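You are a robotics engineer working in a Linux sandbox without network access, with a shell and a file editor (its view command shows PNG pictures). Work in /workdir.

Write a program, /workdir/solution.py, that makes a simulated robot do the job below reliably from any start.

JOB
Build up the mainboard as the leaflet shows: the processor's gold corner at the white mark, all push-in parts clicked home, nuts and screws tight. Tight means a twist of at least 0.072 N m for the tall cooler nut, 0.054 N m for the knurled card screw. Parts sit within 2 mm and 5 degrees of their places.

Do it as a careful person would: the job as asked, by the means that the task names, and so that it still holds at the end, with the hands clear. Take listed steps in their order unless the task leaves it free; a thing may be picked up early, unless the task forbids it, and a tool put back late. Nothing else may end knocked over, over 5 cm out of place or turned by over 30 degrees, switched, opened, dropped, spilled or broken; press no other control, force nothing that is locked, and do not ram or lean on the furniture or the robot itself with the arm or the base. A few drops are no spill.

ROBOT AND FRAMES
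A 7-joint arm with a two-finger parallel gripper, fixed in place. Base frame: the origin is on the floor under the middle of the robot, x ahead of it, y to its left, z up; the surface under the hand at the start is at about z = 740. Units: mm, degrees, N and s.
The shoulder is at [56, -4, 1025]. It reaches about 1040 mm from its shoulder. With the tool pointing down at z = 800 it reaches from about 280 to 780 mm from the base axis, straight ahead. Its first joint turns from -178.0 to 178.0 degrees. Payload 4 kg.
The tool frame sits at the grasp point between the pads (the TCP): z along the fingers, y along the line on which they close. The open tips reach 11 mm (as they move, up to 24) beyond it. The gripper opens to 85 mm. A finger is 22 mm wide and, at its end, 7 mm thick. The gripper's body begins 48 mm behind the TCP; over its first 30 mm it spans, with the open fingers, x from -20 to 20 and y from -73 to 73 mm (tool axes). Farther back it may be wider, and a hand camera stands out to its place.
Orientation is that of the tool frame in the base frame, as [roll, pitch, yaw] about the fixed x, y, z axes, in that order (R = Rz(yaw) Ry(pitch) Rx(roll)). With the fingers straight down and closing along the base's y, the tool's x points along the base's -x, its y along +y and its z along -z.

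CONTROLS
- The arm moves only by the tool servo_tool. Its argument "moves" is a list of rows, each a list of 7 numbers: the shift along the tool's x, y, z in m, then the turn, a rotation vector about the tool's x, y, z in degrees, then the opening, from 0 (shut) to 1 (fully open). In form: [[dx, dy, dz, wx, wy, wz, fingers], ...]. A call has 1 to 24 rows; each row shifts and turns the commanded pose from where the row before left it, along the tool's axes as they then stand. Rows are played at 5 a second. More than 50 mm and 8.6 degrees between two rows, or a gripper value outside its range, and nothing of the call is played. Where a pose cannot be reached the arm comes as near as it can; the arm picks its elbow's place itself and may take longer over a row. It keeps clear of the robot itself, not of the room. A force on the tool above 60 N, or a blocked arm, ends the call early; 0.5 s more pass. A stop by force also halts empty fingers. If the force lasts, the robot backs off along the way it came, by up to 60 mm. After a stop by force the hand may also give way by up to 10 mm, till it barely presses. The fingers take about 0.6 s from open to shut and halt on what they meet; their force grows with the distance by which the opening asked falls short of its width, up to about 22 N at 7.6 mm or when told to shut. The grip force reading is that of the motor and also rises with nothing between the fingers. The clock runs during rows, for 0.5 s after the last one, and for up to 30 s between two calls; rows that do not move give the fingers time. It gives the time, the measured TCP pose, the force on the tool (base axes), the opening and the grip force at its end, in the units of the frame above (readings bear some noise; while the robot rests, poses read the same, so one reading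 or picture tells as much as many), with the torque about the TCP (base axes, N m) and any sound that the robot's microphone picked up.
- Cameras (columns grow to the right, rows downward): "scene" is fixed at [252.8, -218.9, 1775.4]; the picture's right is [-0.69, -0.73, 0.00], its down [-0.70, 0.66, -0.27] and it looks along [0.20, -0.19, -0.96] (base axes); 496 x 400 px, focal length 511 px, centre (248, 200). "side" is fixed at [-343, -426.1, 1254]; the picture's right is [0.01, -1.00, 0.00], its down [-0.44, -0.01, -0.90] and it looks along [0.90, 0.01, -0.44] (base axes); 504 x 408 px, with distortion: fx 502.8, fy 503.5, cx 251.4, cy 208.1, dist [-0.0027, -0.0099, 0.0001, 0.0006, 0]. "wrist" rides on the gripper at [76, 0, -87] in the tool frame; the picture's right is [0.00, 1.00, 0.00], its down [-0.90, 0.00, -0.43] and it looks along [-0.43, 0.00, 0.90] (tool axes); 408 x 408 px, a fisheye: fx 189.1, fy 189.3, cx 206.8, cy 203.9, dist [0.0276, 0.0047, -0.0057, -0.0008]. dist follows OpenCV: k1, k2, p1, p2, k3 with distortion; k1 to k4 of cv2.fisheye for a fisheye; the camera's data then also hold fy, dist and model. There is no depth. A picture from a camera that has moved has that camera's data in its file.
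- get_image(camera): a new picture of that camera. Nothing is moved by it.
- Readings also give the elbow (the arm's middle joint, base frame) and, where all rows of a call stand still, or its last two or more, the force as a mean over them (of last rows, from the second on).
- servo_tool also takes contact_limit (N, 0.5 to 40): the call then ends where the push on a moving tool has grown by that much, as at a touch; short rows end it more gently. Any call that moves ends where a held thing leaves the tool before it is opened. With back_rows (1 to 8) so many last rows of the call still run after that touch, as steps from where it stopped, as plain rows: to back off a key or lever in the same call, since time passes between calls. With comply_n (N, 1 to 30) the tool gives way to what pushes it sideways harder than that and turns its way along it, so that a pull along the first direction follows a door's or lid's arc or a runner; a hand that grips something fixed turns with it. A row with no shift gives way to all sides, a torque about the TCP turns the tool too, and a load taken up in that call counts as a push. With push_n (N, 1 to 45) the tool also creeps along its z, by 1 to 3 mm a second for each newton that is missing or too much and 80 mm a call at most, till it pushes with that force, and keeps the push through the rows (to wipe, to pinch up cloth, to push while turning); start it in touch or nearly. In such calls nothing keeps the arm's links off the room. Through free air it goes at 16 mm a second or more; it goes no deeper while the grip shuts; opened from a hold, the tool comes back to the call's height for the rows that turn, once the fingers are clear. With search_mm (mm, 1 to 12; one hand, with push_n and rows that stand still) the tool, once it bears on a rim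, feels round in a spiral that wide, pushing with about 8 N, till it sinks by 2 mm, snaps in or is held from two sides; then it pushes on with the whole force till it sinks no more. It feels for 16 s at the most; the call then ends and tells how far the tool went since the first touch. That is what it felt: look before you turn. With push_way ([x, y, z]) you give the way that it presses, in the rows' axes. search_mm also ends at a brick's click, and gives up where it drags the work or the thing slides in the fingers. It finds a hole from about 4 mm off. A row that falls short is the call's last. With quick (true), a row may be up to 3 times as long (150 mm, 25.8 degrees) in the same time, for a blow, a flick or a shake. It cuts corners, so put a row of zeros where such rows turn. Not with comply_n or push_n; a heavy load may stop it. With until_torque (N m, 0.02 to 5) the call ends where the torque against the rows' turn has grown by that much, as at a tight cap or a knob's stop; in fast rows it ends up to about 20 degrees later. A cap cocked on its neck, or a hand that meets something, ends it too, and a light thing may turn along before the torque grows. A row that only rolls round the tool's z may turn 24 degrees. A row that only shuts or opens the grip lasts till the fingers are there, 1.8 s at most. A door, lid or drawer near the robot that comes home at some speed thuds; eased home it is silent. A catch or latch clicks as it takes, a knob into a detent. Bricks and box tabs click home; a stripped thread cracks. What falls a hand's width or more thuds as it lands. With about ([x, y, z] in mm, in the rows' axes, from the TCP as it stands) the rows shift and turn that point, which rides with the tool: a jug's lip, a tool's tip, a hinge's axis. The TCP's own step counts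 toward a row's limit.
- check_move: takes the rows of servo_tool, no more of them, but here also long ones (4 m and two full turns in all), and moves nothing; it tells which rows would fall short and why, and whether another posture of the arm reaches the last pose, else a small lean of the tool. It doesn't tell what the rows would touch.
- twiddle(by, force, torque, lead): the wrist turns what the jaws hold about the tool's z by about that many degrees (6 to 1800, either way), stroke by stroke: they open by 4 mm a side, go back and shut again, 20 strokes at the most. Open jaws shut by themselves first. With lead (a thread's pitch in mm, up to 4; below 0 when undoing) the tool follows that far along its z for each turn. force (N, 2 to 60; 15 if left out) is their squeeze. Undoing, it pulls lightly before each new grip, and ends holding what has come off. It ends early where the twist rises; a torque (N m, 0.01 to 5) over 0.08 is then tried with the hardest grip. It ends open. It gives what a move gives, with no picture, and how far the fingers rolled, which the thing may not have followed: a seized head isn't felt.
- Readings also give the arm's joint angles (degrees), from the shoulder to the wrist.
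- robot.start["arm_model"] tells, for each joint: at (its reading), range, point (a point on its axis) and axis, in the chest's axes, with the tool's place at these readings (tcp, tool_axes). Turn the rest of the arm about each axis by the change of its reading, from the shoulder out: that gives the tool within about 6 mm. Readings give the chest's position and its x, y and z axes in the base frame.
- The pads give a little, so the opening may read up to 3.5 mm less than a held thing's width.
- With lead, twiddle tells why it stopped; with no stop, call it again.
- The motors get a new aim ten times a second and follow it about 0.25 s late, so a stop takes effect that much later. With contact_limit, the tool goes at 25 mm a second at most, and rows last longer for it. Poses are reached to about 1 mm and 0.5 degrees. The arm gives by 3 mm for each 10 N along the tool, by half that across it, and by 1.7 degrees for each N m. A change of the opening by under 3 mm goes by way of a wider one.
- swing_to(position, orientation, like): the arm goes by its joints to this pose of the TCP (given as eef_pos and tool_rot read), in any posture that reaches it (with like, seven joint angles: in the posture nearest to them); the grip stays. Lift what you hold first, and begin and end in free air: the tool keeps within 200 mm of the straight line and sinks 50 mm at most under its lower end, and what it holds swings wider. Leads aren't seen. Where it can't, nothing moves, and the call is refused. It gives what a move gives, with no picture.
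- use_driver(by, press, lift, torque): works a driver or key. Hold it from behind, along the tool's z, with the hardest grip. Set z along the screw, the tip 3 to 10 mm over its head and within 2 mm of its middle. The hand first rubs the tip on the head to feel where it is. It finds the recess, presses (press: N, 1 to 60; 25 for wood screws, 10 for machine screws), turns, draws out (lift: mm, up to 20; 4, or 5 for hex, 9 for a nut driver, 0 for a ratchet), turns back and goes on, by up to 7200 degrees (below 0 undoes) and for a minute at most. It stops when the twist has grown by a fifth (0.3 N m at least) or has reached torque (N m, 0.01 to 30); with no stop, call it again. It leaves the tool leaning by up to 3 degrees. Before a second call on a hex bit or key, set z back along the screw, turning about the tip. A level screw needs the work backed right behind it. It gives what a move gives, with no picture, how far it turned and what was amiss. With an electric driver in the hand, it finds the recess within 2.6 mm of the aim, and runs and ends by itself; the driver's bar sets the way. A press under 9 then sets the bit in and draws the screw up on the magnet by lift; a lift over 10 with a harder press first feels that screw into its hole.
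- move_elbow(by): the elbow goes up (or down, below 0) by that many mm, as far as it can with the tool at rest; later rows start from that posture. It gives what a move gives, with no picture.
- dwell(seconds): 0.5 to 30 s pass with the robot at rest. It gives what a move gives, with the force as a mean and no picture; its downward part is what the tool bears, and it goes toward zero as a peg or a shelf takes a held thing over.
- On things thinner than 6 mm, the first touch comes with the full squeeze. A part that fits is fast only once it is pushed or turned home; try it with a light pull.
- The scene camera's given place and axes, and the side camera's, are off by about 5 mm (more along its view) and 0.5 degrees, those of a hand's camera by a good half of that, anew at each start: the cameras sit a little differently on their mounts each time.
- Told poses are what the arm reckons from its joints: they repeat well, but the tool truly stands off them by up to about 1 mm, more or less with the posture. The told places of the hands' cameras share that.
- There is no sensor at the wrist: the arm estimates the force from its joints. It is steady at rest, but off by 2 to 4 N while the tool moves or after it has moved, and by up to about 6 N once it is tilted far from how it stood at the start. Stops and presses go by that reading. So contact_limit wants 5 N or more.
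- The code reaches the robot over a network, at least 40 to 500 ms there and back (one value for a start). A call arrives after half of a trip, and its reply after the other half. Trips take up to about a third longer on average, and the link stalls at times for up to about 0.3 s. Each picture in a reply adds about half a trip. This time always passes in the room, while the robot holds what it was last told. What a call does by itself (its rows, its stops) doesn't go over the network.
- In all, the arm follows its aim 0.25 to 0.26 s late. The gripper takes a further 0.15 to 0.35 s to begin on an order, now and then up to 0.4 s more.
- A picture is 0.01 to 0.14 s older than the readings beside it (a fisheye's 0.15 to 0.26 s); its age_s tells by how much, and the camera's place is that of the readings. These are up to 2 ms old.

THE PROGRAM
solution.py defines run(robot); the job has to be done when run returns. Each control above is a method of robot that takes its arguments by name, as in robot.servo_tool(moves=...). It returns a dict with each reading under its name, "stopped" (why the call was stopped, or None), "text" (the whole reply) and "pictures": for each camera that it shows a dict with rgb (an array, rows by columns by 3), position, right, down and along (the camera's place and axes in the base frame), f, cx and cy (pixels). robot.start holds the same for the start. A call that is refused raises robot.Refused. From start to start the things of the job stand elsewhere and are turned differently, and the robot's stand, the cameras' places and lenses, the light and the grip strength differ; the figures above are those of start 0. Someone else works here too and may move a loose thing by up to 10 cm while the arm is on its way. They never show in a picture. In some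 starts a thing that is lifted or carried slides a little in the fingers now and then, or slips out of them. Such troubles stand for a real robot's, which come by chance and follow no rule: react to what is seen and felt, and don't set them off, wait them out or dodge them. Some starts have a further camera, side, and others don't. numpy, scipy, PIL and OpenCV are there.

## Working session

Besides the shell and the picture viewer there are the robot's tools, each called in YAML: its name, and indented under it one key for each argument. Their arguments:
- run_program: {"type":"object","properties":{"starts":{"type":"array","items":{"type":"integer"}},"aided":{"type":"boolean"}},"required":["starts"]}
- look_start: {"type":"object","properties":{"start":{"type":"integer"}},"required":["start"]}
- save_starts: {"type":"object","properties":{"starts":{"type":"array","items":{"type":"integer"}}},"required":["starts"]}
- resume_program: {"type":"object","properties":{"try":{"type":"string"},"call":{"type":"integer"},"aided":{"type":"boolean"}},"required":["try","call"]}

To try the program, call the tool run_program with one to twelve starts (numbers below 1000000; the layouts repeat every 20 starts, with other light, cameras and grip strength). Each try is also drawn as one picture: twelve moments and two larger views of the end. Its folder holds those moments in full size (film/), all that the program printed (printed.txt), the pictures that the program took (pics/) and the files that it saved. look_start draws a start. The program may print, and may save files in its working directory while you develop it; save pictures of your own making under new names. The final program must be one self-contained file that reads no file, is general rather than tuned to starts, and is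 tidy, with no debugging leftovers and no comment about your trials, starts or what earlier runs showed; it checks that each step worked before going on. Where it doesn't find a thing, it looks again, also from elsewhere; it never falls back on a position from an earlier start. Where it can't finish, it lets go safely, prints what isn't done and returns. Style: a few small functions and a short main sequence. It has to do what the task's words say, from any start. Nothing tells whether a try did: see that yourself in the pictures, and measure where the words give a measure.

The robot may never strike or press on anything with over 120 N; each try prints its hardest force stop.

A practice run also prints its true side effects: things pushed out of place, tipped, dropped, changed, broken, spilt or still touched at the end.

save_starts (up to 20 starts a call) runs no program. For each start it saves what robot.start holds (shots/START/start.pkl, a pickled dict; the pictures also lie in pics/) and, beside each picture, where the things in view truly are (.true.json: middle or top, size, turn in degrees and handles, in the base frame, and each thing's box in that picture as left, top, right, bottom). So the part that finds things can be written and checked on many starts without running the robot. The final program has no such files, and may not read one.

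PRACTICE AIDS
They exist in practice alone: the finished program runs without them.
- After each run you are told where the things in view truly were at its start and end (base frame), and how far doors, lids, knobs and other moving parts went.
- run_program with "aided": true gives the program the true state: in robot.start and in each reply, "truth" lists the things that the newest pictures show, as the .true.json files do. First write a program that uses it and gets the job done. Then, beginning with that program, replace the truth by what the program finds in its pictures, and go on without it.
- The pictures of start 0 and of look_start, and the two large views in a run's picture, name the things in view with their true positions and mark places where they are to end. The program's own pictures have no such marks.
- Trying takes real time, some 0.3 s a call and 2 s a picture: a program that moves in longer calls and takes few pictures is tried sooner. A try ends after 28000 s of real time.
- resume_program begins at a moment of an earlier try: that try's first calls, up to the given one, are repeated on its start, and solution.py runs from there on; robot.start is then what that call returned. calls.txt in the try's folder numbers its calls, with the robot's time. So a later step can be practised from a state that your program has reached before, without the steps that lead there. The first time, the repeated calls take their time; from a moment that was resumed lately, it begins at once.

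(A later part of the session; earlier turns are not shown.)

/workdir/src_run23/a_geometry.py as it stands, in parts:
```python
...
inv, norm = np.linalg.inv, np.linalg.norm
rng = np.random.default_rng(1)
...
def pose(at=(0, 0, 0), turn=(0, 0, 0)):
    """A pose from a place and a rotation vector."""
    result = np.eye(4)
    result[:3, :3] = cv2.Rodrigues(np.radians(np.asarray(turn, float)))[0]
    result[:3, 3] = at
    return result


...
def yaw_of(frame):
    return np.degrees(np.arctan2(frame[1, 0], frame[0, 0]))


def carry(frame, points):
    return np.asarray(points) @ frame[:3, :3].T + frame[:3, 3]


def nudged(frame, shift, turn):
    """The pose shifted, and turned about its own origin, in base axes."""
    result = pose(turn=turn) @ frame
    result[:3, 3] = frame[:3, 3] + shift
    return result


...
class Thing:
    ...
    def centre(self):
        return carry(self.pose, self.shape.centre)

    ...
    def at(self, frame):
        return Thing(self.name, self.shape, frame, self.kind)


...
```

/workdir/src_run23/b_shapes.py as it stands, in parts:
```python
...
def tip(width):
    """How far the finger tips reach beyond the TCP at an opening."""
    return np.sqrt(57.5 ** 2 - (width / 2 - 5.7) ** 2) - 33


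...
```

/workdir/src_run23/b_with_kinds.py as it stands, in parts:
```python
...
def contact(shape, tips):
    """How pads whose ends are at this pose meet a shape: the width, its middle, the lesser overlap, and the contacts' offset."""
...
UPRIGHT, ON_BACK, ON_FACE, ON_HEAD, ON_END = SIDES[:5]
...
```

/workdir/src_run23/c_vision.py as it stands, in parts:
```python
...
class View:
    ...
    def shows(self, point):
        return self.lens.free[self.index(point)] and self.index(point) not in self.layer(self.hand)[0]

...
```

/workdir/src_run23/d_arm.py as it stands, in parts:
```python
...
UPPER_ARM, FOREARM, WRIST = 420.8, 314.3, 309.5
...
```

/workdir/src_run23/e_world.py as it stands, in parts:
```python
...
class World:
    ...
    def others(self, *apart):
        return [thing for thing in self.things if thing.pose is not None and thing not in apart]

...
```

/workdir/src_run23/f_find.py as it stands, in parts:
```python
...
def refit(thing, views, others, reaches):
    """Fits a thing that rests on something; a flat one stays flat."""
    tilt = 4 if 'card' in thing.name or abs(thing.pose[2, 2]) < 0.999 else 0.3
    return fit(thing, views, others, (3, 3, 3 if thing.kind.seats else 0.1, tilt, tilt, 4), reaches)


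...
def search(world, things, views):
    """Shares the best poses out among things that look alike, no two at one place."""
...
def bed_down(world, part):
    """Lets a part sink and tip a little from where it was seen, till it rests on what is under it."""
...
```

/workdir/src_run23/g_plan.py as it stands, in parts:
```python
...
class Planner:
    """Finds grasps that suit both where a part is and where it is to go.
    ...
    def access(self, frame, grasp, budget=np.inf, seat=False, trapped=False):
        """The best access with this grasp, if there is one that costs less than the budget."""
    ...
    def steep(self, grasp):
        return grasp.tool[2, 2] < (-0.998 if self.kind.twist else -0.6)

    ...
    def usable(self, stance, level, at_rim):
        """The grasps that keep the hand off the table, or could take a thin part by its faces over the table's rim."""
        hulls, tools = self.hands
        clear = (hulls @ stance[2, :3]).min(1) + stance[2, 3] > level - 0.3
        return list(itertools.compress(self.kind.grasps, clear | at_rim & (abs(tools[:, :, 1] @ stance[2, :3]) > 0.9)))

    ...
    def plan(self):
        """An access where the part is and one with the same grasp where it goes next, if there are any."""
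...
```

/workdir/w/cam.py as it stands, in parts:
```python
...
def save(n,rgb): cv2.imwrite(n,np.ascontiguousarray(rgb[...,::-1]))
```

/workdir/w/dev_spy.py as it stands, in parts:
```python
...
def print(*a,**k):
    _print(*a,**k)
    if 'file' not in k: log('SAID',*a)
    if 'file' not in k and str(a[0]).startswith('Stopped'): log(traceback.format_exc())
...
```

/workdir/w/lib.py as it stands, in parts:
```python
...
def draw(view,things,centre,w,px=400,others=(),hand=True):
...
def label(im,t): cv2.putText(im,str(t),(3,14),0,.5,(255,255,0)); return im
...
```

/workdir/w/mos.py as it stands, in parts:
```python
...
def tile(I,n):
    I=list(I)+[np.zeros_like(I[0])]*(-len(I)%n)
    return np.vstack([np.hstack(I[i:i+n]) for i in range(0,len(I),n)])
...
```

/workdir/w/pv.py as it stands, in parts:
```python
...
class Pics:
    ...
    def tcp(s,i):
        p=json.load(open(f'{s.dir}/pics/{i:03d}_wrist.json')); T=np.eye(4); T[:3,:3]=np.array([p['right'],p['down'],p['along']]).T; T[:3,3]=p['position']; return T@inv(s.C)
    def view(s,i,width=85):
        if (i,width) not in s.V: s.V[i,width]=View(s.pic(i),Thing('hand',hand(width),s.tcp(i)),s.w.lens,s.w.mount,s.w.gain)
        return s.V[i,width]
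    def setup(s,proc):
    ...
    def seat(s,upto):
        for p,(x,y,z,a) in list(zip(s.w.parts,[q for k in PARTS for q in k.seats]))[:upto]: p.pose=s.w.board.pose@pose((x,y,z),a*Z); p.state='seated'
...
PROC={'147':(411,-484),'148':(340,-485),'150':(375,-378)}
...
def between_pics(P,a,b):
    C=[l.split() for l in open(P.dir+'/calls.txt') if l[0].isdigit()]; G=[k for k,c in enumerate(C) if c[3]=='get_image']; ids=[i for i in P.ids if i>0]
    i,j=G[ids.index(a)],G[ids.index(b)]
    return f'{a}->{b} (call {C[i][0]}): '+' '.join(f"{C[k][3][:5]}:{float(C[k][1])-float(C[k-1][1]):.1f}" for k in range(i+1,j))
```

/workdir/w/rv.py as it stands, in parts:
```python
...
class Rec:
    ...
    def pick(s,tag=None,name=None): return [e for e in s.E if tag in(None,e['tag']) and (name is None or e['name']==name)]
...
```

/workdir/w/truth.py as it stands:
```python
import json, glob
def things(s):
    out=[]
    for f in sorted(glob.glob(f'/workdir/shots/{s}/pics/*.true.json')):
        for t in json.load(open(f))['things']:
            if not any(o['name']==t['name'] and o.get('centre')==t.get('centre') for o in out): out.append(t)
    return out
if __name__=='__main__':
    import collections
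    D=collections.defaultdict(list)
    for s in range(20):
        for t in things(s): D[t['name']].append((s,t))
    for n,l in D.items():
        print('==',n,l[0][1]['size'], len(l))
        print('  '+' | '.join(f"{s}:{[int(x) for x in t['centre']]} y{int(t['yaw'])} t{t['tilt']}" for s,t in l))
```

```bash
cd /workdir; export OMP_NUM_THREADS=1 OPENBLAS_NUM_THREADS=1; for n in 147 148 150; do echo == $n; cut -c1-150 runs/023_start$n/printed.txt; done; cd w; time python3 pv.py 147 1 | tail -c 5000
```

```text
== 147
the memory card slipped out of the hand; looking again
the hand missed the memory card; looking again
the hand missed the memory card; looking again
the memory card could not be grasped where it lay; looking again
the memory card could not be grasped where it lay; looking again
the hand missed the memory card; looking again
the memory card could not be grasped where it lay; looking again
the memory card could not be grasped where it lay; looking again
the hand missed the memory card; looking again
the memory card could not be grasped where it lay; looking again
the memory card could not be grasped where it lay; looking again
the hand missed the memory card; looking again
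Stopped: the memory card could not be grasped where it lay. Not done: memory card, processor sink, nut, nut, fan, network card, graphics card, screw, 
== 148
the screw is not where it was; looking again
the hand missed the screw; looking again
the hand missed the screw; looking again
the hand missed the screw; looking again
the hand missed the screw; looking again
the hand missed the screw; looking again
the screw could not be grasped where it lay; looking again
the hand missed the screw; looking again
the hand missed the screw; looking again
the hand missed the screw; looking again
the hand missed the screw; looking again
the hand missed the screw; looking again
Stopped: the hand missed the screw. Not done: screw
== 150
the screw slipped out of the hand; looking again
the screw slipped out of the hand; looking again
the screw slipped out of the hand; looking again
the hand missed the screw; looking again
the hand missed the screw; looking again
the screw did not stay where it was put; looking again
the screw would not go in; looking again
the screw slipped out of the hand; looking again
the hand missed the screw; looking again
the hand missed the screw; looking again
the screw could not be grasped where it lay; looking again
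the hand missed the screw; looking again
Stopped: the screw lay awkwardly. Not done: screw, screw
{'tray': array([255., -73.,  10.]), 'rack': array([272., 111.,   7.]), 'stand': array([-223.,   50.,   15.])}
#4 t10 [-3, -100, 333] [-0.0, -0.0, -1.0] | (survey 14) #70 t160 [-130, 34, 143] [-0.5, -0.2, -0.8] | #77 t176 [-102, 37, 143] [0.5, -0.1, -0.8] | #85 t197 [-343, 49, 116] [-0.4, -0.2, -0.9] | #93 t219 [-305, 66, 117] [0.5, 0.2, -0.9] | #100 t240 [-259, -145, 129] [-0.4, -0.3, -0.8] | #104 t244 [-225, -130, 129] [0.5, 0.1, -0.8] | #108 t255 [-122, -184, 103] [-0.5, -0.2, -0.8] | #111 t263 [-67, -177, 103] [0.5, -0.1, -0.8] | #115 t270 [-384, -20, 108] [-0.4, -0.4, -0.8] | #122 t289 [-336, 9, 108] [0.5, 0.1, -0.8] | #129 t302 [-228, 100, 100] [-0.5, -0.1, -0.9] | #136 t314 [-142, 118, 115] [0.5, 0.1, -0.9] | #143 t331 [213, -103, 113] [-0.5, 0.2, -0.8] | #146 t338 [267, -138, 113] [0.4, -0.4, -0.8] | #150 t346 [178, -142, 93] [-0.5, 0.2, -0.8] | #153 t381 [235, -179, 92] [0.4, -0.4, -0.8] | #160 t391 [218, 6, 104] [-0.5, 0.1, -0.8] | #166 t401 [279, -26, 104] [0.4, -0.4, -0.8] | #173 t411 [137, -127, 109] [-0.5, 0.1, -0.8] | #176 t417 [193, -155, 108] [0.4, -0.3, -0.8] | #180 t427 [129, -65, 98] [-0.5, 0.1, -0.8] | #183 t433 [190, -90, 98] [0.4, -0.3, -0.8] | #187 t438 [301, -35, 111] [-0.0, -0.0, -1.0] | #200 t460 [52, 29, 63] [0.0, 0.0, -1.0] | #210 t477 [21, 24, 111] [-0.5, -0.1, -0.8] | #217 t489 [81, 15, 110] [0.5, -0.2, -0.8] | #220 t493 [214, -144, 97] [-0.0, -0.2, -1.0] | #231 t510 [-47, -102, 72] [-0.1, -0.1, -1.0] | #240 t526 [221, -27, 109] [-0.0, -0.0, -1.0] | #253 t550 [-99, -103, 61] [0.0, -0.0, -1.0] | #264 t568 [-363, 2, 96] [0.0, -0.0, -1.0] | #276 t591 [51, 79, 71] [0.0, 0.0, -1.0] | #286 t624 [-205, 185, 95] [0.0, 0.2, -1.0] | #289 t628 [-204, 186,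 94] [0.0, 0.2, -1.0] | #299 t647 [-76, -64, 67] [0.0, 0.2, -1.0] | #310 t664 [276, 80, 115] [0.2, 0.1, -1.0] | #321 t700 [42, -43, 85] [0.2, 0.0, -1.0] | #338 t730 [263, 107, 113] [0.2, 0.1, -1.0] | #349 t756 [43, -62, 88] [0.2, -0.0, -1.0] | #367 t785 [250, 136, 113] [0.2, 0.1, -1.0] | #383 t811 [121, 21, 190] [-0.5, 0.0, -0.8] | #390 t824 [160, 10, 190] [0.4, -0.3, -0.8] | (survey 14) #447 t951 [189, 81, 125] [-0.5, 0.1, -0.9] | #453 t960 [230, 65, 126] [0.4, -0.2, -0.9] | #459 t970 [216, 86, 104] [-0.0, 0.0, -1.0] | #472 t999 [451, -126, 47] [0.0, 0.0, -1.0] | #480 t1012 [433, -115, 113] [-0.4, 0.3, -0.9] | #487 t1022 [460, -145, 113] [0.3, -0.5, -0.9] | #492 t1030 [451, -127, 90] [-0.0, 0.0, -1.0] | #509 t1059 [434, -113, 111] [-0.4, 0.3, -0.9] | #516 t1077 [460, -143, 110] [0.3, -0.5, -0.9] | (survey 14) #570 t1187 [433, -78, 110] [-0.4, 0.3, -0.9] | #576 t1196 [464, -109, 110] [0.3, -0.4, -0.9] | #581 t1205 [479, -91, 89] [0.0, 0.1, -1.0] | #597 t1238 [442, -73, 110] [-0.4, 0.3, -0.9] | #603 t1250 [470, -102, 110] [0.3, -0.4, -0.9] | (survey 14) #655 t1378 [418, -57, 110] [-0.4, 0.3, -0.9] | #661 t1388 [457, -95, 110] [0.3, -0.4, -0.9] | #676 t1415 [414, -46, 110] [-0.4, 0.3, -0.9] | #682 t1432 [458, -89, 110] [0.3, -0.4, -0.9] | #698 t1472 [411, -46, 110] [-0.4, 0.3, -0.9] | #704 t1481 [448, -80, 109] [0.3, -0.4, -0.9] | #709 t1489 [455, -38, 89] [0.0, 0.1, -1.0] | #727 t1537 [411, -45, 110] [-0.4, 0.3, -0.9] | #733 t1548 [448, -80, 110] [0.3, -0.4, -0.9] | #746 t1575 [392, -35, 111] [-0.4, 0.3, -0.9] | #752 t1589 [433, -71, 109] [0.3, -0.4, -0.9] | #766 t1610 [379, -22, 110] [-0.4, 0.3, -0.9] | #772 t1618 [418, -54, 109] [0.4, -0.3, -0.9] | #777 t1626 [442, -17, 89] [0.0, 0.1, -1.0] | #793 t1661 [381, -22, 111] [-0.4, 0.3, -0.9] | #799 t1673 [419, -55, 110] [0.4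, -0.3, -0.9] | (survey 14) #855 t1799 [362, -8, 110] [-0.4, 0.3, -0.9] | #861 t1809 [410, -46, 110] [0.4, -0.3, -0.9] | 
real	0m0.929s
user	0m0.799s
sys	0m0.063s
```

```bash
cd /workdir; cat w/lib.py; cat w/t1.py; tail -5 runs/023_start147/calls.txt; ls runs/023_start147 runs/023_start147/film
```

```text
import glob,pickle,sys,time
for _f in sorted(glob.glob('/workdir/src/[a-y]_*.py')): exec(compile(open(_f).read(),_f,'exec'))
from cam import save
from mos import tile
from truth import things as truth_things
np.set_printoptions(precision=2,suppress=True,linewidth=170)
def load(f): return pickle.load(open(f,'rb'))
def mkview(p):
    t,R=p['tcp']; T=pose(t); T[:3,:3]=R
    return View(p,Thing('hand',hand(round(p['grip'])),T),Lens(p),np.eye(4),(1,1.09,1.23))
def draw(view,things,centre,w,px=400,others=(),hand=True):
    centre=np.asarray(centre,float)
    d=unit(centre-view.eye); up=-view.pose[:3,1]; ex=unit(np.cross(d,up)); ey=np.cross(ex,d)
    u,v=np.meshgrid((np.arange(px)+.5)/px*w-w/2,w/2-(np.arange(px)+.5)/px*w)
    im=sample(view.image,view.project(centre+u[...,None]*ex+v[...,None]*ey))
    im=(255*(im/255).clip(0,1)**.75).astype(np.uint8)
    for t in things:
        e=find_edges(view,t,[o for o in [*things,*others] if o is not t],1.5)
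        r=e.points-view.eye; r=r*(norm(centre-view.eye)/(r@d))[:,None]+view.eye-centre
        wt=e.match(np.zeros(len(r)),.7)[1] if len(r) else []
        for q,k in zip(r,wt):
            cv2.circle(im,(int((q@ex/w+.5)*px),int((.5-q@ey/w)*px)),1,(0,255,0) if k>.3 else (255,0,255),-1)
    return im
def over(view,things,scale=1):
    im=cv2.resize((255*(view.image/255).clip(0,1)**.75).astype(np.uint8)[:320],None,fx=scale,fy=scale,interpolation=cv2.INTER_CUBIC)
    for t in things:
        e=find_edges(view,t,[o for o in things if o is not t],1.5)
        wt=e.match(np.zeros(len(e.points)),.7)[1] if len(e.points) else []
        for q,k in zip(((view.project(e.points)+.5)*scale).astype(int),wt):
            if q[1]<len(im): im[q[1],q[0]]=(0,255,0) if k>.3 else (255,0,255)
    return im
def label(im,t): cv2.putText(im,str(t),(3,14),0,.5,(255,255,0)); return im
def near(V,Xp,n=4):
    o=[(norm(Xp-v.eye),i) for i,v in enumerate(V) if norm(v.project(np.array(Xp,float))-[206,204])<175 and (v.project(np.array(Xp,float))[1]<220 or abs(v.project(np.array(Xp,float))[0]-200)<45 and v.project(np.array(Xp,float))[1]<290)]
    return [V[i] for _,i in sorted(o)[:n]]
def fitdims(thing,views,others,sig=3,reaches=(5,3,2,1.5),show=True,hand=True):
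    """frees every solid's bounds; pose stays"""
    sh=thing.shape; names=list(PAINTS); M=len(sh.low); lo,hi=sh.low.copy(),sh.high.copy(); drift=np.zeros(6*M)
    for reach in reaches:
        s=Shape(*[(names[p],r,l,h) for p,r,l,h in zip(sh.paint,sh.rod,lo,hi)],step=sh.step); t=Thing('',s,thing.pose)
        E=[find_edges(v,t,[*others]+[v.hand]*hand,reach) for v in views]; SL=[]
        for e in E:
            f=((carry(inv(t.pose),e.points)-s.low[e.solid])/(2*s.half[e.solid])); g=e.slope@t.pose[:3,:3]
            J=np.zeros((len(f),M,6)); J[np.arange(len(f)),e.solid]=np.c_[g*(1-f),g*f]; SL.append(J.reshape(len(f),6*M))
        K=np.eye(6*M)/sig**2
        for m in range(M):
            if s.half[m,2]<.2:
                a=np.zeros(6*M);a[6*m+2]=1;a[6*m+5]=-1;K+=np.outer(a,a)*1e4
            if s.rod[m]:
                a=np.zeros(6*M);a[6*m+np.array([0,3,1,4])]=[-1,1,1,-1];K+=np.outer(a,a)*1e4
        c,w=solve(E,SL,K,drift,reach); drift+=c; c=c.reshape(M,6); lo+=c[:,:3]; hi+=c[:,3:]; hi=np.maximum(hi,lo+.05)
    A=np.vstack(SL); sd=np.sqrt(np.diag(inv(A.T*w@A/.49+K))).reshape(M,6)
    if show:
        print(thing.name,'q',w.mean().round(2))
        for m in range(M):
            f=lambda v,k:('%.1f'%v)+('?' if sd[m,k]>.3 else '')
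            print(' ',m,names[sh.paint[m]],'rod' if sh.rod[m] else '', ' | '.join(f(lo[m,k],k)+' '+f(hi[m,k],k+3) for k in range(3)))
    return Thing(thing.name,Shape(*[(names[p],r,l,h) for p,r,l,h in zip(sh.paint,sh.rod,lo,hi)],step=sh.step),thing.pose)
def P(x,y,z,yaw): return pose((x,y,z),(0,0,yaw))
class Fake:
    def __init__(s,n): s.start=load(f'/workdir/shots/{n}/start.pkl')
from pv import *
P=Pics('023_start150')
for a,b in ((630,645),(717,731),(802,820),(949,958),(958,969),(1047,1057),(1106,1122)): print(between_pics(P,a,b))
P=Pics('023_start148'); w=P.setup(PROC['148'])
for a,b in ((590,602),(602,619),(694,706),(738,751),(841,854),(918,932),(1078,1091),(1250,1262)): print(between_pics(P,a,b))
P.seat(15); t=w.parts[15]; B=inv(w.board.pose); t.pose=w.board.pose@pose((166,-19,0)); t.state='lost'; t.sought=(t.centre(),)
V=[P.view(i) for i in (627,633,685,691)]
print('tray',(B@w.furniture['tray'].pose).round(2))
th=w.furniture['tray']; print(refit(th,V,w.others(th),(8,4,2,1.5))); print('tray',(B@w.furniture['tray'].pose).round(2))
search(w,[t],V); t.state='loose'; print(t.mark,(B@t.pose).round(2),carry(B,t.centre())); bed_down(w,t); print(carry(B,t.centre()))
w.arm.shoulder=w.arm.shoulder
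for k in range(4):
    pick,put=Planner(w,t,w.board.pose@pose((-54.7,136.9,78)),()).plan()
    O=Obstacles(w.others(t)); g=O.gaps(Thing('',hand(round(pick.opening)),pick.tool)); o=np.argsort(g)[:3]
    print('w',pick.grasp.width,pick.opening,'cost',pick.cost,'tool',carry(B,pick.tool[:3,3]),(B@pick.tool)[:3,2],(B@pick.tool)[:3,1],'hover',carry(B,pick.tool[:3,3]+30*Z-pick.way),[(O.owner[i].name,i-list(O.owner).index(O.owner[i]),g[i].round(1)) for i in o]); t.missed+=(pick.grasp,)
ims=[draw(P.view(i),[t,th,w.board],t.centre(),90,450) for i in (633,694,738)]
save('t2.png',tile(ims,3))
871 1844.4 s dwell
872 1844.7 s get_image
873 1846.5 s dwell
874 1848.4 s servo_tool
875 1849.6 s servo_tool
runs/023_start147:
calls.txt
film
film.png
pics
printed.txt
solution.py

runs/023_start147/film:
00_0s.png
01_49s.png
02_111s.png
03_183s.png
04_263s.png
05_444s.png
06_621s.png
07_921s.png
08_1076s.png
09_1325s.png
10_1548s.png
11_1850s.png
```

```bash
cd /workdir/w; export OMP_NUM_THREADS=1 OPENBLAS_NUM_THREADS=1; cat > t2.py <<'E'
from pv import *
P=Pics('023_start147'); w=P.setup(PROC['147']); B=inv(w.board.pose)
for a,b in ((367,383),(459,472),(472,480),(492,509),(581,597),(661,676),(682,698),(709,727),(733,746),(777,793)): print(between_pics(P,a,b))
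P.seat(7); t=w.parts[7]; print(t.name)
ims=[]
for (a,b),c in (((480,487),(450,-130,0)),((570,576),(450,-95,0)),((655,661),(440,-75,0)),((698,704),(430,-60,0)),((766,772),(400,-40,0)),((855,861),(390,-27,0))):
    t.pose=w.board.pose@pose(c,ON_BACK); t.state='lost'; t.sought=(t.centre(),)
    V=[P.view(a),P.view(b)]
    search(w,[t],V); print(a,t.mark,carry(B,t.centre()),(B@t.pose)[:3,:3].round(2).tolist())
    ims.append(label(draw(V[0],[t],t.centre(),220,400),a)); 
save('t.png',tile(ims,3))
E
time python3 t2.py
```

```text
367->383 (call 323): servo:2.2 dwell:1.4 servo:1.8 servo:2.3 dwell:1.3 servo:1.1 servo:1.8 servo:2.1 servo:2.9 dwell:1.4 servo:1.9 servo:1.8 servo:1.0 servo:3.5 dwell:1.4
459->472 (call 411): servo:1.6 dwell:1.4 servo:1.0 servo:2.3 dwell:1.4 servo:1.0 servo:1.9 servo:1.1 servo:1.9 servo:1.8 servo:4.2 dwell:1.4
472->480 (call 424): servo:1.9 dwell:1.4 servo:1.1 servo:1.9 servo:1.0 servo:2.3 dwell:1.3
492->509 (call 443): servo:1.4 dwell:1.4 servo:1.2 servo:2.3 dwell:1.4 servo:1.0 servo:1.6 servo:1.1 servo:1.7 servo:2.1 servo:1.2 dwell:1.3 servo:1.8 servo:1.6 servo:2.8 dwell:1.4
581->597 (call 529): servo:1.7 dwell:1.4 servo:2.2 dwell:1.4 servo:1.8 servo:1.2 servo:1.7 servo:2.1 servo:1.0 dwell:1.3 servo:1.9 servo:1.4 servo:2.9 dwell:1.3
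661->676 (call 607): servo:12.7 dwell:1.4 servo:1.8 servo:2.2 dwell:1.4 servo:1.5 dwell:1.4 servo:1.4 servo:1.9 servo:2.0 swing:6.0 servo:1.0 dwell:1.4
682->698 (call 627): servo:14.4 dwell:1.3 servo:1.1 servo:1.7 servo:2.7 dwell:1.3 servo:1.3 dwell:1.3 servo:2.0 servo:1.4 servo:1.7 swing:5.9 servo:1.1 dwell:1.4
709->727 (call 653): servo:2.2 dwell:1.3 servo:1.8 servo:2.3 dwell:1.3 servo:1.1 servo:1.8 servo:1.1 servo:1.9 servo:2.8 servo:1.1 dwell:1.3 servo:1.9 servo:1.6 servo:2.7 dwell:1.4
733->746 (call 676): servo:9.2 dwell:1.5 servo:1.1 servo:1.8 servo:1.9 dwell:1.4 servo:1.2 dwell:1.3 servo:1.9 servo:1.5 servo:5.0 dwell:1.3
777->793 (call 719): servo:1.8 dwell:1.3 servo:2.3 dwell:1.4 servo:1.8 servo:1.1 servo:2.1 servo:2.4 servo:1.1 dwell:1.3 servo:1.9 servo:2.2 servo:3.4 dwell:1.3
memory card
480 0.1734281184798775 [ 450.64 -124.87    1.01] [[0.98, 0.0, -0.18], [-0.18, -0.04, -0.98], [-0.01, 1.0, -0.04]]
570 0.20271072385743116 [459.59 -83.73   0.71] [[0.98, -0.0, -0.21], [-0.21, -0.04, -0.98], [-0.01, 1.0, -0.04]]
655 0.13700000156280587 [468.52 -44.18   0.41] [[0.99, -0.0, -0.12], [-0.12, -0.07, -0.99], [-0.0, 1.0, -0.07]]
698 0.15851416876051036 [454.36 -36.91   0.51] [[0.99, 0.0, -0.12], [-0.12, -0.03, -0.99], [-0.0, 1.0, -0.03]]
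766 0.17188107057648044 [422.12 -11.73   0.83] [[0.99, -0.0, -0.11], [-0.11, -0.06, -0.99], [-0.01, 1.0, -0.06]]
855 0.18519102874493293 [426.58  23.63   0.63] [[1.0, 0.0, -0.03], [-0.03, -0.07, -1.0], [-0.0, 1.0, -0.07]]
real	0m11.481s
user	0m11.312s
sys	0m0.164s
```

View /workdir/w/t.png

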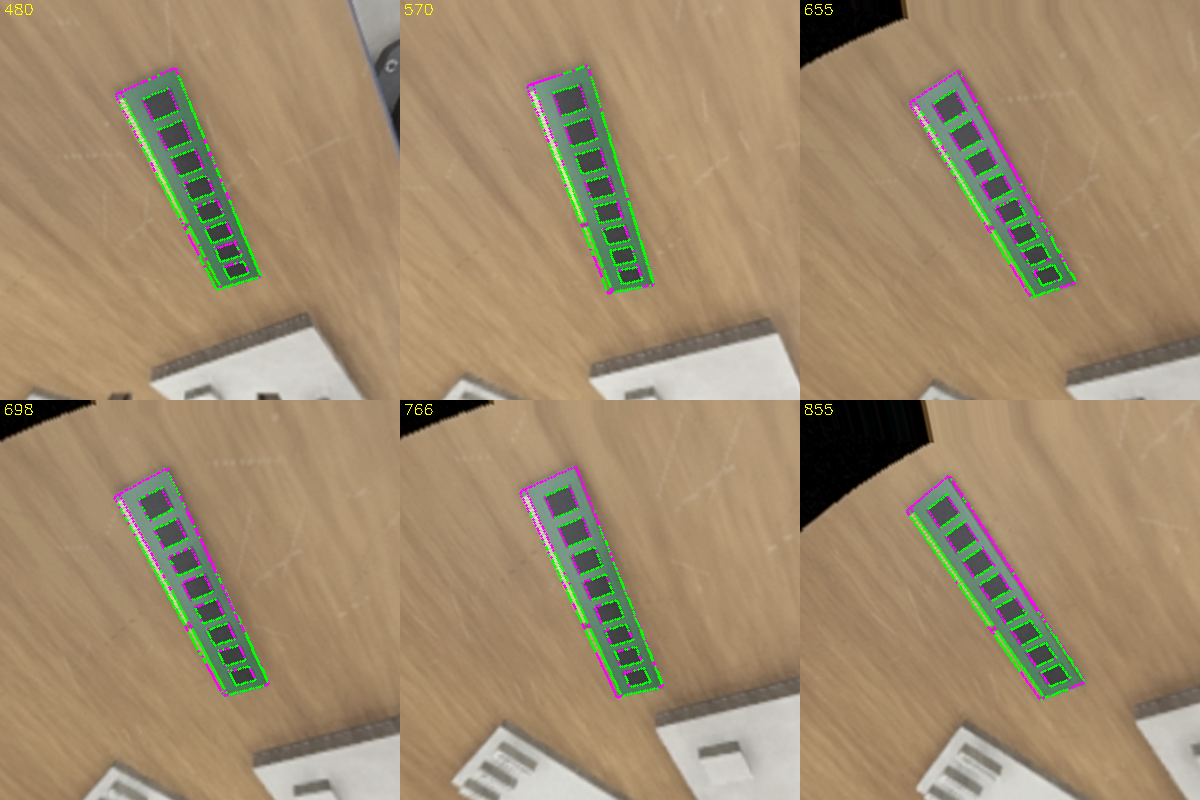

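```bash
cd /workdir; grep -n "MEMORY" -A4 src/b_shapes.py | head -30; grep -n "^TRAY" -A6 src/b_shapes.py; grep -n "def tip" -A8 src/*.py;  grep -n "^def hand" -B2 -A22 src/*.py
```

```text
89:MEMORY = Shape(slab('green', 0, 0, 133, 1.4, 3, 30), slab('gold', 0, 0, 133, 1.4, 0, 3),
90-               *[slab('black', x, 0, 11, 3.6, 11, 24) for x in np.linspace(-54.6, 54.6, 8)],
91-               box('white', 22, 58, -2, -1.8, 13, 23))
92-PROCESSOR_SINK = Shape(slab('fins', 0, 0, 76, 52, 0, 30), slab('metal', 0, 0, 132, 15.4, 3, 4.8),
93-                       *[rod('black', x, 0, 5, 4.8, 4.9) for x in (-56, 56)],
72:TRAY = Shape(slab('white', 0, 0, 160, 135, 0, 13.5), slab('white', 45, 37.5, 26, 26, 13.5, 21), rod('white', -35, 45, 12, 13.5, 21),
73-             *[rod('black', x, 3.5, 4, 13.5, 13.6) for x in (-55, -10)],
74-             *[rod('black', x, -40.5, 10.5, 13.5, 13.6) for x in (-55, -10)], step=3)
75-RACK_BASE = slab('white', 0, 0, 160, 96, 0, 8), *[slab('white', x, y, 29, 10, 8, 15) for x in (-55, 55) for y in (-32, 0, 32)]
76-RACK = Shape(*RACK_BASE, step=3)
77-FULL_RACK = Shape(*RACK_BASE, *[slab('green', 0, y, 133, 1.4, 11, 38) for y in (-32, 0, 32)],
78-                  *[slab('black', 0, y, 120, 3.6, 19, 32) for y in (-32, 0, 32)], step=3)
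src/b_shapes.py:112:def tip(width):
src/b_shapes.py-113-    """How far the finger tips reach beyond the TCP at an opening."""
src/b_shapes.py-114-    return np.sqrt(57.5 ** 2 - (width / 2 - 5.7) ** 2) - 33
src/b_shapes.py-115-
src/b_shapes.py-116-
src/b_shapes.py-117-@lru_cache
src/b_shapes.py-118-def hand(width):
src/b_shapes.py-119-    """The gripper at an opening, with its camera and the wrist."""
src/b_shapes.py-120-    end, half = tip(width), width / 2
src/b_shapes.py-116-
src/b_shapes.py-117-@lru_cache
src/b_shapes.py:118:def hand(width):
src/b_shapes.py-119-    """The gripper at an opening, with its camera and the wrist."""
src/b_shapes.py-120-    end, half = tip(width), width / 2
src/b_shapes.py-121-    solids = [box('black', -38, 38, -42, 42, -138, -78), box('black', -20, 20, -42, 42, -78, -64),
src/b_shapes.py-122-              box('black', 55, 100, -22, 22, -135, -88),
src/b_shapes.py-123-              box('white', -48, 100, -48, 48, -185, -135), box('white', -52, 52, -52, 52, -350, -185)]
src/b_shapes.py-124-    for s in (-1, 1):
src/b_shapes.py-125-        solids += [box('black', -11, 11, s * half, s * (half + 7.5), end - 37.5, end),
src/b_shapes.py-126-                   box('black', -8, 8, s * (half + 7.5), s * (half + 14), end - 38, end - 9),
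src/b_shapes.py-127-                   box('black', -14, 14, s * (half + 1), s * (half + 32), end - 58, end - 38),
src/b_shapes.py-128-                   box('black', -20, 20, s * (half / 2 + 2), s * (half + 14), -64, end - 52),
src/b_shapes.py-129-                   box('black', -14, 14, s * half, s * (63 + half / 4), -96, end - 58)]
src/b_shapes.py-130-    return Shape(*solids)
src/b_shapes.py-131-
src/b_shapes.py-132-
```

```bash
cd /workdir/w; export OMP_NUM_THREADS=1 OPENBLAS_NUM_THREADS=1; cat > t2.py <<'E'
from pv import *
P=Pics('023_start147'); w=P.setup(PROC['147']); B=inv(w.board.pose)
print(w.table.shape.low, w.arm.shoulder, carry(B,w.arm.shoulder))
for i in (459,472,492,581,709,777):
    T=B@P.tcp(i); print(i,T[:3,3],'z',T[:3,2].round(3),'y',T[:3,1].round(3), 'reach',norm(P.tcp(i)[:3,3]-WRIST*P.tcp(i)[:3,2]-w.arm.shoulder))
P.seat(7); t=w.parts[7]; seat=w.board.pose@pose((45,-82,12))
for (a,b),c in (((447,453),(216,86,0)),((480,487),(450,-130,0)),((570,576),(450,-95,0)),((698,704),(430,-60,0)),((766,772),(400,-40,0))):
    t.pose=w.board.pose@pose(c,ON_BACK); t.state='lost'; t.sought=(t.centre(),)
    V=[P.view(a),P.view(b)]
    search(w,[t],V); t.state='loose'; bed_down(w,t); print(a,round(t.mark,2),carry(B,t.centre()),(B@t.pose)[:3,:3].round(2).tolist())
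    t0=time.time(); pick,put=Planner(w,t,seat,()).plan()
    if pick:
        T=B@pick.tool; print('  pick',pick.grasp.width,pick.cost,T[:3,3],'z',T[:3,2],'y',T[:3,1],'contact',np.array(contact(t.shape,pick.grasp.tool@pose(tip(pick.grasp.width)*Z))), 'eased contact',np.array(contact(t.shape,inv(t.pose)@pick.tool@pose(tip(pick.grasp.width)*Z))))
        T=B@put.tool; print('  put',put.cost,T[:3,3],'z',T[:3,2],time.time()-t0)
    else: print('  none')
E
time python3 t2.py
```

```text
[[-396. -220.  -25.]] [  59.8    0.  1024.7] [ -41.96 -562.31  285.04]
459 [216.29  86.35 104.5 ] z [-0.01  0.02 -1.  ] y [ 0.32 -0.95 -0.02] reach 705.5567492997154
472 [ 450.74 -126.02   47.17] z [ 0.01  0.   -1.  ] y [-0.18 -0.98 -0.  ] reach 659.3092798801905
492 [ 450.94 -126.58   89.51] z [-0.    0.04 -1.  ] y [-0.18 -0.98 -0.04] reach 660.6241856429903
581 [478.99 -90.79  89.17] z [ 0.    0.06 -1.  ] y [-0.21 -0.98 -0.05] reach 699.8586944923663
709 [454.89 -38.03  89.34] z [ 0.04  0.07 -1.  ] y [-0.11 -0.99 -0.07] reach 707.0765555322712
777 [441.82 -17.08  89.1 ] z [ 0.02  0.08 -1.  ] y [-0.11 -0.99 -0.09] reach 714.4056265497156
447 0.21 [215.26  87.36  16.63] [[0.95, 0.01, 0.32], [0.32, -0.02, -0.95], [-0.01, 1.0, -0.03]]
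  pick 30.0 0.8004757832713277 [215.58  86.81  39.97] z [-0.01  0.02 -1.  ] y [ 0.32 -0.95 -0.03] contact [30.  -0.   1.2  0. ] eased contact [30.   0.   1.2  0. ]
  put 1.0 [ 416.86 -126.03   25.24] z [-0. -0. -1.] 8.464792966842651
480 0.17 [ 450.64 -124.86    1.  ] [[0.98, 0.0, -0.18], [-0.18, -0.04, -0.98], [-0.01, 1.0, -0.03]]
  pick 30.0 1.6147075025437183 [ 450.66 -125.73   25.33] z [-0.    0.04 -1.  ] y [-0.18 -0.98 -0.03] contact [30.  -0.   0.2  0. ] eased contact [30.   0.   0.2  0. ]
  put 0.6666666666666762 [ 458.96 -126.01   26.24] z [-0. -0. -1.] 5.399961233139038
570 0.2 [459.59 -83.73   0.69] [[0.98, -0.0, -0.21], [-0.21, -0.03, -0.98], [-0.01, 1.0, -0.03]]
  pick 30.0 2.0714445024358943 [459.55 -84.57  25.02] z [ 0.    0.03 -1.  ] y [-0.21 -0.98 -0.03] contact [30.  -0.   0.2  0. ] eased contact [30.  -0.   0.2  0. ]
  put 0.6666666666666698 [ 441.63 -122.83   26.24] z [-0. -0. -1.] 5.466951131820679
698 0.16 [454.36 -36.92   0.5 ] [[0.99, 0.0, -0.12], [-0.12, -0.03, -0.99], [-0.0, 1.0, -0.03]]
  pick 30.0 2.6069139761194093 [454.36 -37.71  24.83] z [-0.    0.03 -1.  ] y [-0.12 -0.99 -0.03] contact [30.  -0.   0.2  0. ] eased contact [30.   0.   0.2  0. ]
  put 0.6666666666666603 [ 440.92 -126.02   26.24] z [-0. -0. -1.] 5.764148950576782
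766 0.17 [422.13 -11.72   0.85] [[0.99, -0.0, -0.11], [-0.11, -0.06, -0.99], [-0.01, 1.0, -0.06]]
  pick 30.0 3.25199952851378 [422.12 -13.09  25.15] z [ 0.    0.06 -1.  ] y [-0.11 -0.99 -0.06] contact [30.  -0.   0.2  0. ] eased contact [30.   0.   0.2  0. ]
  put 0.6666666666666635 [476.4  -86.88  26.24] z [-0. -0. -1.] 5.926122188568115
real	0m43.040s
user	0m42.801s
sys	0m0.180s
```

```bash
cd /workdir/w; export OMP_NUM_THREADS=1 OPENBLAS_NUM_THREADS=1; cat > t2.py <<'E'
from pv import *
P=Pics('023_start147'); w=P.setup(PROC['147']); B=inv(w.board.pose)
P.seat(7); t=w.parts[7]; seat=w.board.pose@pose((45,-82,12)); t.state='loose'
t.pose=w.board.pose@pose((450,-110,2.0),ON_BACK)
print((B@t.pose).round(2))
pl=Planner(w,t,seat,()); O=pl.outlook
print(sorted(set(np.round(list(O.values()),0))))
G=[g for g in t.kind.grasps if g.width==3.6 and g.cost>=5 and pl.steep(g)]
print([(round(g.cost,1),round(O[g],1)) for g in G][:30])
for x in (-350,-280,230,300,400,480):
    rest=w.table.pose@pose((x,-220-10+30,2),ON_BACK)
    us=pl.usable(rest,w.level,True); lasts=sorted(((O[g],g) for g in us),key=lambda l:l[0])
    res=[(round(c+a.cost,1),round(c,1),round(a.cost,1),k) for k,(c,g) in enumerate(lasts) for a in [pl.access(rest,g)] if a]
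    print(x,len(us),sorted(res)[:5])
E
time python3 t2.py
```

```text
[[   1.    0.    0.  450.]
 [   0.    0.   -1. -110.]
 [  -0.    1.    0.    2.]
 [   0.    0.    0.    1.]]
[np.float64(0.0), np.float64(1.0), np.float64(2.0), np.float64(3.0), np.float64(4.0), np.float64(5.0), np.float64(6.0), np.float64(7.0), np.float64(8.0), np.float64(9.0), np.float64(10.0), np.float64(13.0), np.float64(15.0), np.float64(16.0), np.float64(17.0), np.float64(18.0), np.float64(19.0), np.float64(20.0), np.float64(21.0), np.float64(66.0), np.float64(67.0), np.float64(68.0), np.float64(69.0), np.float64(70.0), np.float64(71.0), np.float64(72.0), np.float64(73.0), np.float64(74.0), np.float64(75.0), np.float64(76.0), np.float64(77.0), np.float64(78.0)]
[(5.1, 5.1), (5.1, 5.1), (np.float64(5.6), np.float64(5.6)), (np.float64(5.8), np.float64(5.8)), (5.1, 5.1), (5.7, 5.7), (5.7, 5.7), (np.float64(7.7), np.float64(7.7)), (np.float64(8.4), np.float64(8.4)), (5.7, 5.7), (np.float64(7.7), np.float64(7.7)), (np.float64(5.7), np.float64(5.7)), (np.float64(8.4), np.float64(8.4)), (np.float64(5.7), np.float64(5.7)), (np.float64(5.7), np.float64(5.7)), (np.float64(5.6), np.float64(5.6)), (np.float64(5.1), np.float64(5.1)), (np.float64(5.8), np.float64(5.8)), (np.float64(5.1), np.float64(5.1)), (np.float64(5.1), np.float64(5.1)), (5.0, 5.0), (7.6, 7.6), (7.6, 7.6), (5.0, 5.0), (7.6, 7.6), (7.6, 7.6), (6.8, 6.8), (9.4, 9.4), (9.4, 9.4), (6.8, 6.8)]
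-350 252 [(np.float64(5.8), 5.0, np.float64(0.8), 89), (np.float64(6.3), 5.0, np.float64(1.3), 88), (np.float64(6.4), np.float64(5.6), np.float64(0.8), 100), (np.float64(6.4), np.float64(5.6), np.float64(0.8), 101), (np.float64(7.0), np.float64(6.2), np.float64(0.8), 110)]
-280 252 [(np.float64(6.4), np.float64(5.6), np.float64(0.8), 101), (np.float64(6.9), np.float64(5.6), np.float64(1.3), 100), (np.float64(7.0), np.float64(6.2), np.float64(0.8), 110), (np.float64(7.0), np.float64(6.2), np.float64(0.8), 111), (np.float64(7.6), np.float64(6.8), np.float64(0.8), 116)]
230 252 [(np.float64(6.4), 5.6, np.float64(0.8), 98), (np.float64(6.6), 5.6, np.float64(1.0), 99), (np.float64(7.0), 6.2, np.float64(0.8), 112), (np.float64(7.0), 6.2, np.float64(0.8), 113), (np.float64(7.6), 6.8, np.float64(0.8), 114)]
300 252 [(np.float64(5.8), 5.0, np.float64(0.8), 88), (np.float64(6.0), 5.0, np.float64(1.0), 89), (np.float64(6.4), 5.6, np.float64(0.8), 98), (np.float64(6.4), 5.6, np.float64(0.8), 99), (np.float64(7.0), 6.2, np.float64(0.8), 112)]
400 252 [(np.float64(5.8), 5.0, np.float64(0.8), 88), (np.float64(5.8), 5.0, np.float64(0.8), 89), (np.float64(6.4), 5.6, np.float64(0.8), 99), (np.float64(6.4), np.float64(5.6), np.float64(0.8), 100), (np.float64(6.4), np.float64(5.6), np.float64(0.8), 101)]
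480 252 [(np.float64(5.8), 5.0, np.float64(0.8), 89), (np.float64(6.2), 5.0, np.float64(1.2), 88), (np.float64(6.4), np.float64(5.6), np.float64(0.8), 100), (np.float64(6.4), np.float64(5.6), np.float64(0.8), 101), (np.float64(6.6), 5.6, np.float64(1.0), 99)]
real	0m3.064s
user	0m3.003s
sys	0m0.048s
```

```bash
cd /workdir/w; export OMP_NUM_THREADS=1 OPENBLAS_NUM_THREADS=1; grep -n "def shows" -A6 ../src/c_vision.py; grep -n "^def fit" -A28 ../src/c_vision.py; grep -n "^def agreement" -A8 ../src/c_vision.py; cat > t3.py <<'E'
from pv import *
P=Pics('023_start148'); w=P.setup(PROC['148']); B=inv(w.board.pose); P.seat(15)
th=w.furniture['tray']; first=th.pose
def show(t): return (B@t.pose)[:3,3].round(1),round(yaw_of(B@t.pose),1)
print(show(th))
S=[i for i in P.ids if 636<=i<=682]; print(S)
for name,ids in (('first survey',P.ids[2:16]),('627',(627,633)),('survey',S),('685',(685,691)),('last',P.ids[-2:])):
    V=[P.view(i) for i in ids]
    for t in w.furniture.values():
        V2=sorted([v for v in V if v.shows(t.centre())],key=lambda v:norm(v.eye-t.centre()))[:4]
        if not V2: continue
        t0=time.time(); T=[t.at(t.pose)]+[t.at(nudged(t.pose,rng.normal(0,12,3)*(X+Y),rng.normal(0,5)*Z)) for _ in range(10)]
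        M=[refit(x,V2,w.others(t),(8,4,2,1.5)) for x in T]; k=np.argmax(M)
        print(name,t.name,len(V2),'stay',round(M[0],2),show(T[0]),'best',round(M[k],2),show(T[k]),np.round(sorted(M)[::-1][:4],2),round(time.time()-t0,1))
E
time python3 t3.py
```

```text
89:    def shows(self, point):
90-        return self.lens.free[self.index(point)] and self.index(point) not in self.layer(self.hand)[0]
91-
92-    def layer(self, thing):
93-        """The pixels that a thing covers, with their distances and paints."""
94-        key = thing.shape, thing.pose.tobytes()
95-        if key not in self.layers:
311:def fit(thing, views, others, slack, reaches=(5, 2.5, 1.5), axes=np.eye(3)):
312-    """Moves the thing onto its edges in the views and tells how well they agree, from 0 to 1.
313-
314-    `slack` is how far it is expected to be off: along and about the given axes."""
315-    both = np.kron(np.eye(2), axes)
316-    stiffness, drift = both @ np.diag(1 / np.square(slack)) @ both.T, np.zeros(6)
317-    for reach in reaches:
318-        edges, centre = [find_edges(view, thing, others, reach) for view in views], thing.centre()
319-        if sum(len(e.points) for e in edges) < 10:
320-            return 0.0
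321-        change, weight = solve(edges, [e.slopes(centre) for e in edges], stiffness, drift, reach)
322-        thing.pose = pose(centre + change[:3], change[3:]) @ pose(-centre) @ thing.pose
323-        drift += change
324-    return weight.mean()
325-
326-
305:def agreement(thing, views, others):
306-    """How well the thing's edges, as it lies, match those in the views: from 0 to 1."""
307-    weights = np.concatenate([find_edges(view, thing, others, 1.5).match(np.zeros(1), 0.7)[1] for view in views])
308-    return weights.sum() / (len(weights) + 5)
309-
310-
311-def fit(thing, views, others, slack, reaches=(5, 2.5, 1.5), axes=np.eye(3)):
312-    """Moves the thing onto its edges in the views and tells how well they agree, from 0 to 1.
313-
(array([254.7, -72.5,  -0.3]), np.float64(0.0))
[636, 640, 643, 646, 649, 652, 655, 658, 661, 664, 667, 671, 676, 679]
first survey tray 4 stay 0.64 (array([254.7, -72.5,  -0.4]), np.float64(0.0)) best 0.65 (array([254.7, -72.5,  -0.3]), np.float64(0.0)) [0.65 0.65 0.65 0.64] 1.3
first survey rack 4 stay 0.63 (array([274.6,  93.3,  -0.3]), np.float64(10.6)) best 0.63 (array([274.5,  93.3,  -0.3]), np.float64(10.6)) [0.63 0.63 0.63 0.63] 0.9
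first survey stand 4 stay 0.39 (array([-221. ,   70.7,   -0.4]), np.float64(-4.8)) best 0.39 (array([-221. ,   70.7,   -0.5]), np.float64(-4.8)) [0.39 0.39 0.39 0.39] 1.1
627 tray 1 stay 0.27 (array([255.2, -73.4,  -0.4]), np.float64(-5.9)) best 0.27 (array([255.2, -73.4,  -0.4]), np.float64(-5.9)) [0.27 0.27 0.26 0.2 ] 0.3
627 rack 1 stay 0.65 (array([275.3,  94.1,  -0.2]), np.float64(10.6)) best 0.65 (array([275.3,  94.1,  -0.2]), np.float64(10.6)) [0.65 0.49 0.42 0.39] 0.2
627 stand 1 stay 0.48 (array([-220. ,   71.5,   -0.3]), np.float64(-5.2)) best 0.52 (array([-204.8,   70.1,   -0.3]), np.float64(-5.5)) [0.52 0.5  0.5  0.49] 0.2
survey tray 4 stay 0.34 (array([249.3, -71.4,  -0.3]), np.float64(-6.0)) best 0.68 (array([234.6, -69.9,  -0.4]), np.float64(-5.9)) [0.68 0.34 0.34 0.33] 0.8
survey rack 4 stay 0.64 (array([274.2,  93.1,  -0.3]), np.float64(10.6)) best 0.65 (array([274.2,  93.1,  -0.3]), np.float64(10.6)) [0.65 0.65 0.65 0.64] 0.9
survey stand 4 stay 0.55 (array([-220.6,   70.7,   -0.4]), np.float64(-4.7)) best 0.56 (array([-220.6,   70.7,   -0.4]), np.float64(-4.7)) [0.56 0.55 0.55 0.55] 1.1
685 tray 1 stay 0.24 (array([255.2, -73.8,  -0.4]), np.float64(-6.0)) best 0.5 (array([234.8, -69.5,  -0.3]), np.float64(-6.1)) [0.5  0.47 0.3  0.29] 0.3
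685 rack 1 stay 0.63 (array([275. ,  93.9,  -0.2]), np.float64(10.6)) best 0.63 (array([275. ,  93.9,  -0.2]), np.float64(10.6)) [0.63 0.63 0.62 0.41] 0.1
685 stand 1 stay 0.4 (array([-219.3,   71.8,   -0.4]), np.float64(-5.4)) best 0.43 (array([-232.6,   73.9,   -0.3]), np.float64(-2.4)) [0.43 0.4  0.39 0.34] 0.2
last tray 1 stay 0.29 (array([254.4, -71.9,  -0.4]), np.float64(-6.8)) best 0.43 (array([235.2, -68.9,  -0.4]), np.float64(-7.4)) [0.43 0.35 0.3  0.29] 0.3
last rack 2 stay 0.61 (array([275.3,  93.8,  -0.3]), np.float64(10.6)) best 0.61 (array([275.3,  93.8,  -0.3]), np.float64(10.6)) [0.61 0.38 0.35 0.28] 0.4
real	0m10.248s
user	0m9.967s
sys	0m0.207s
```

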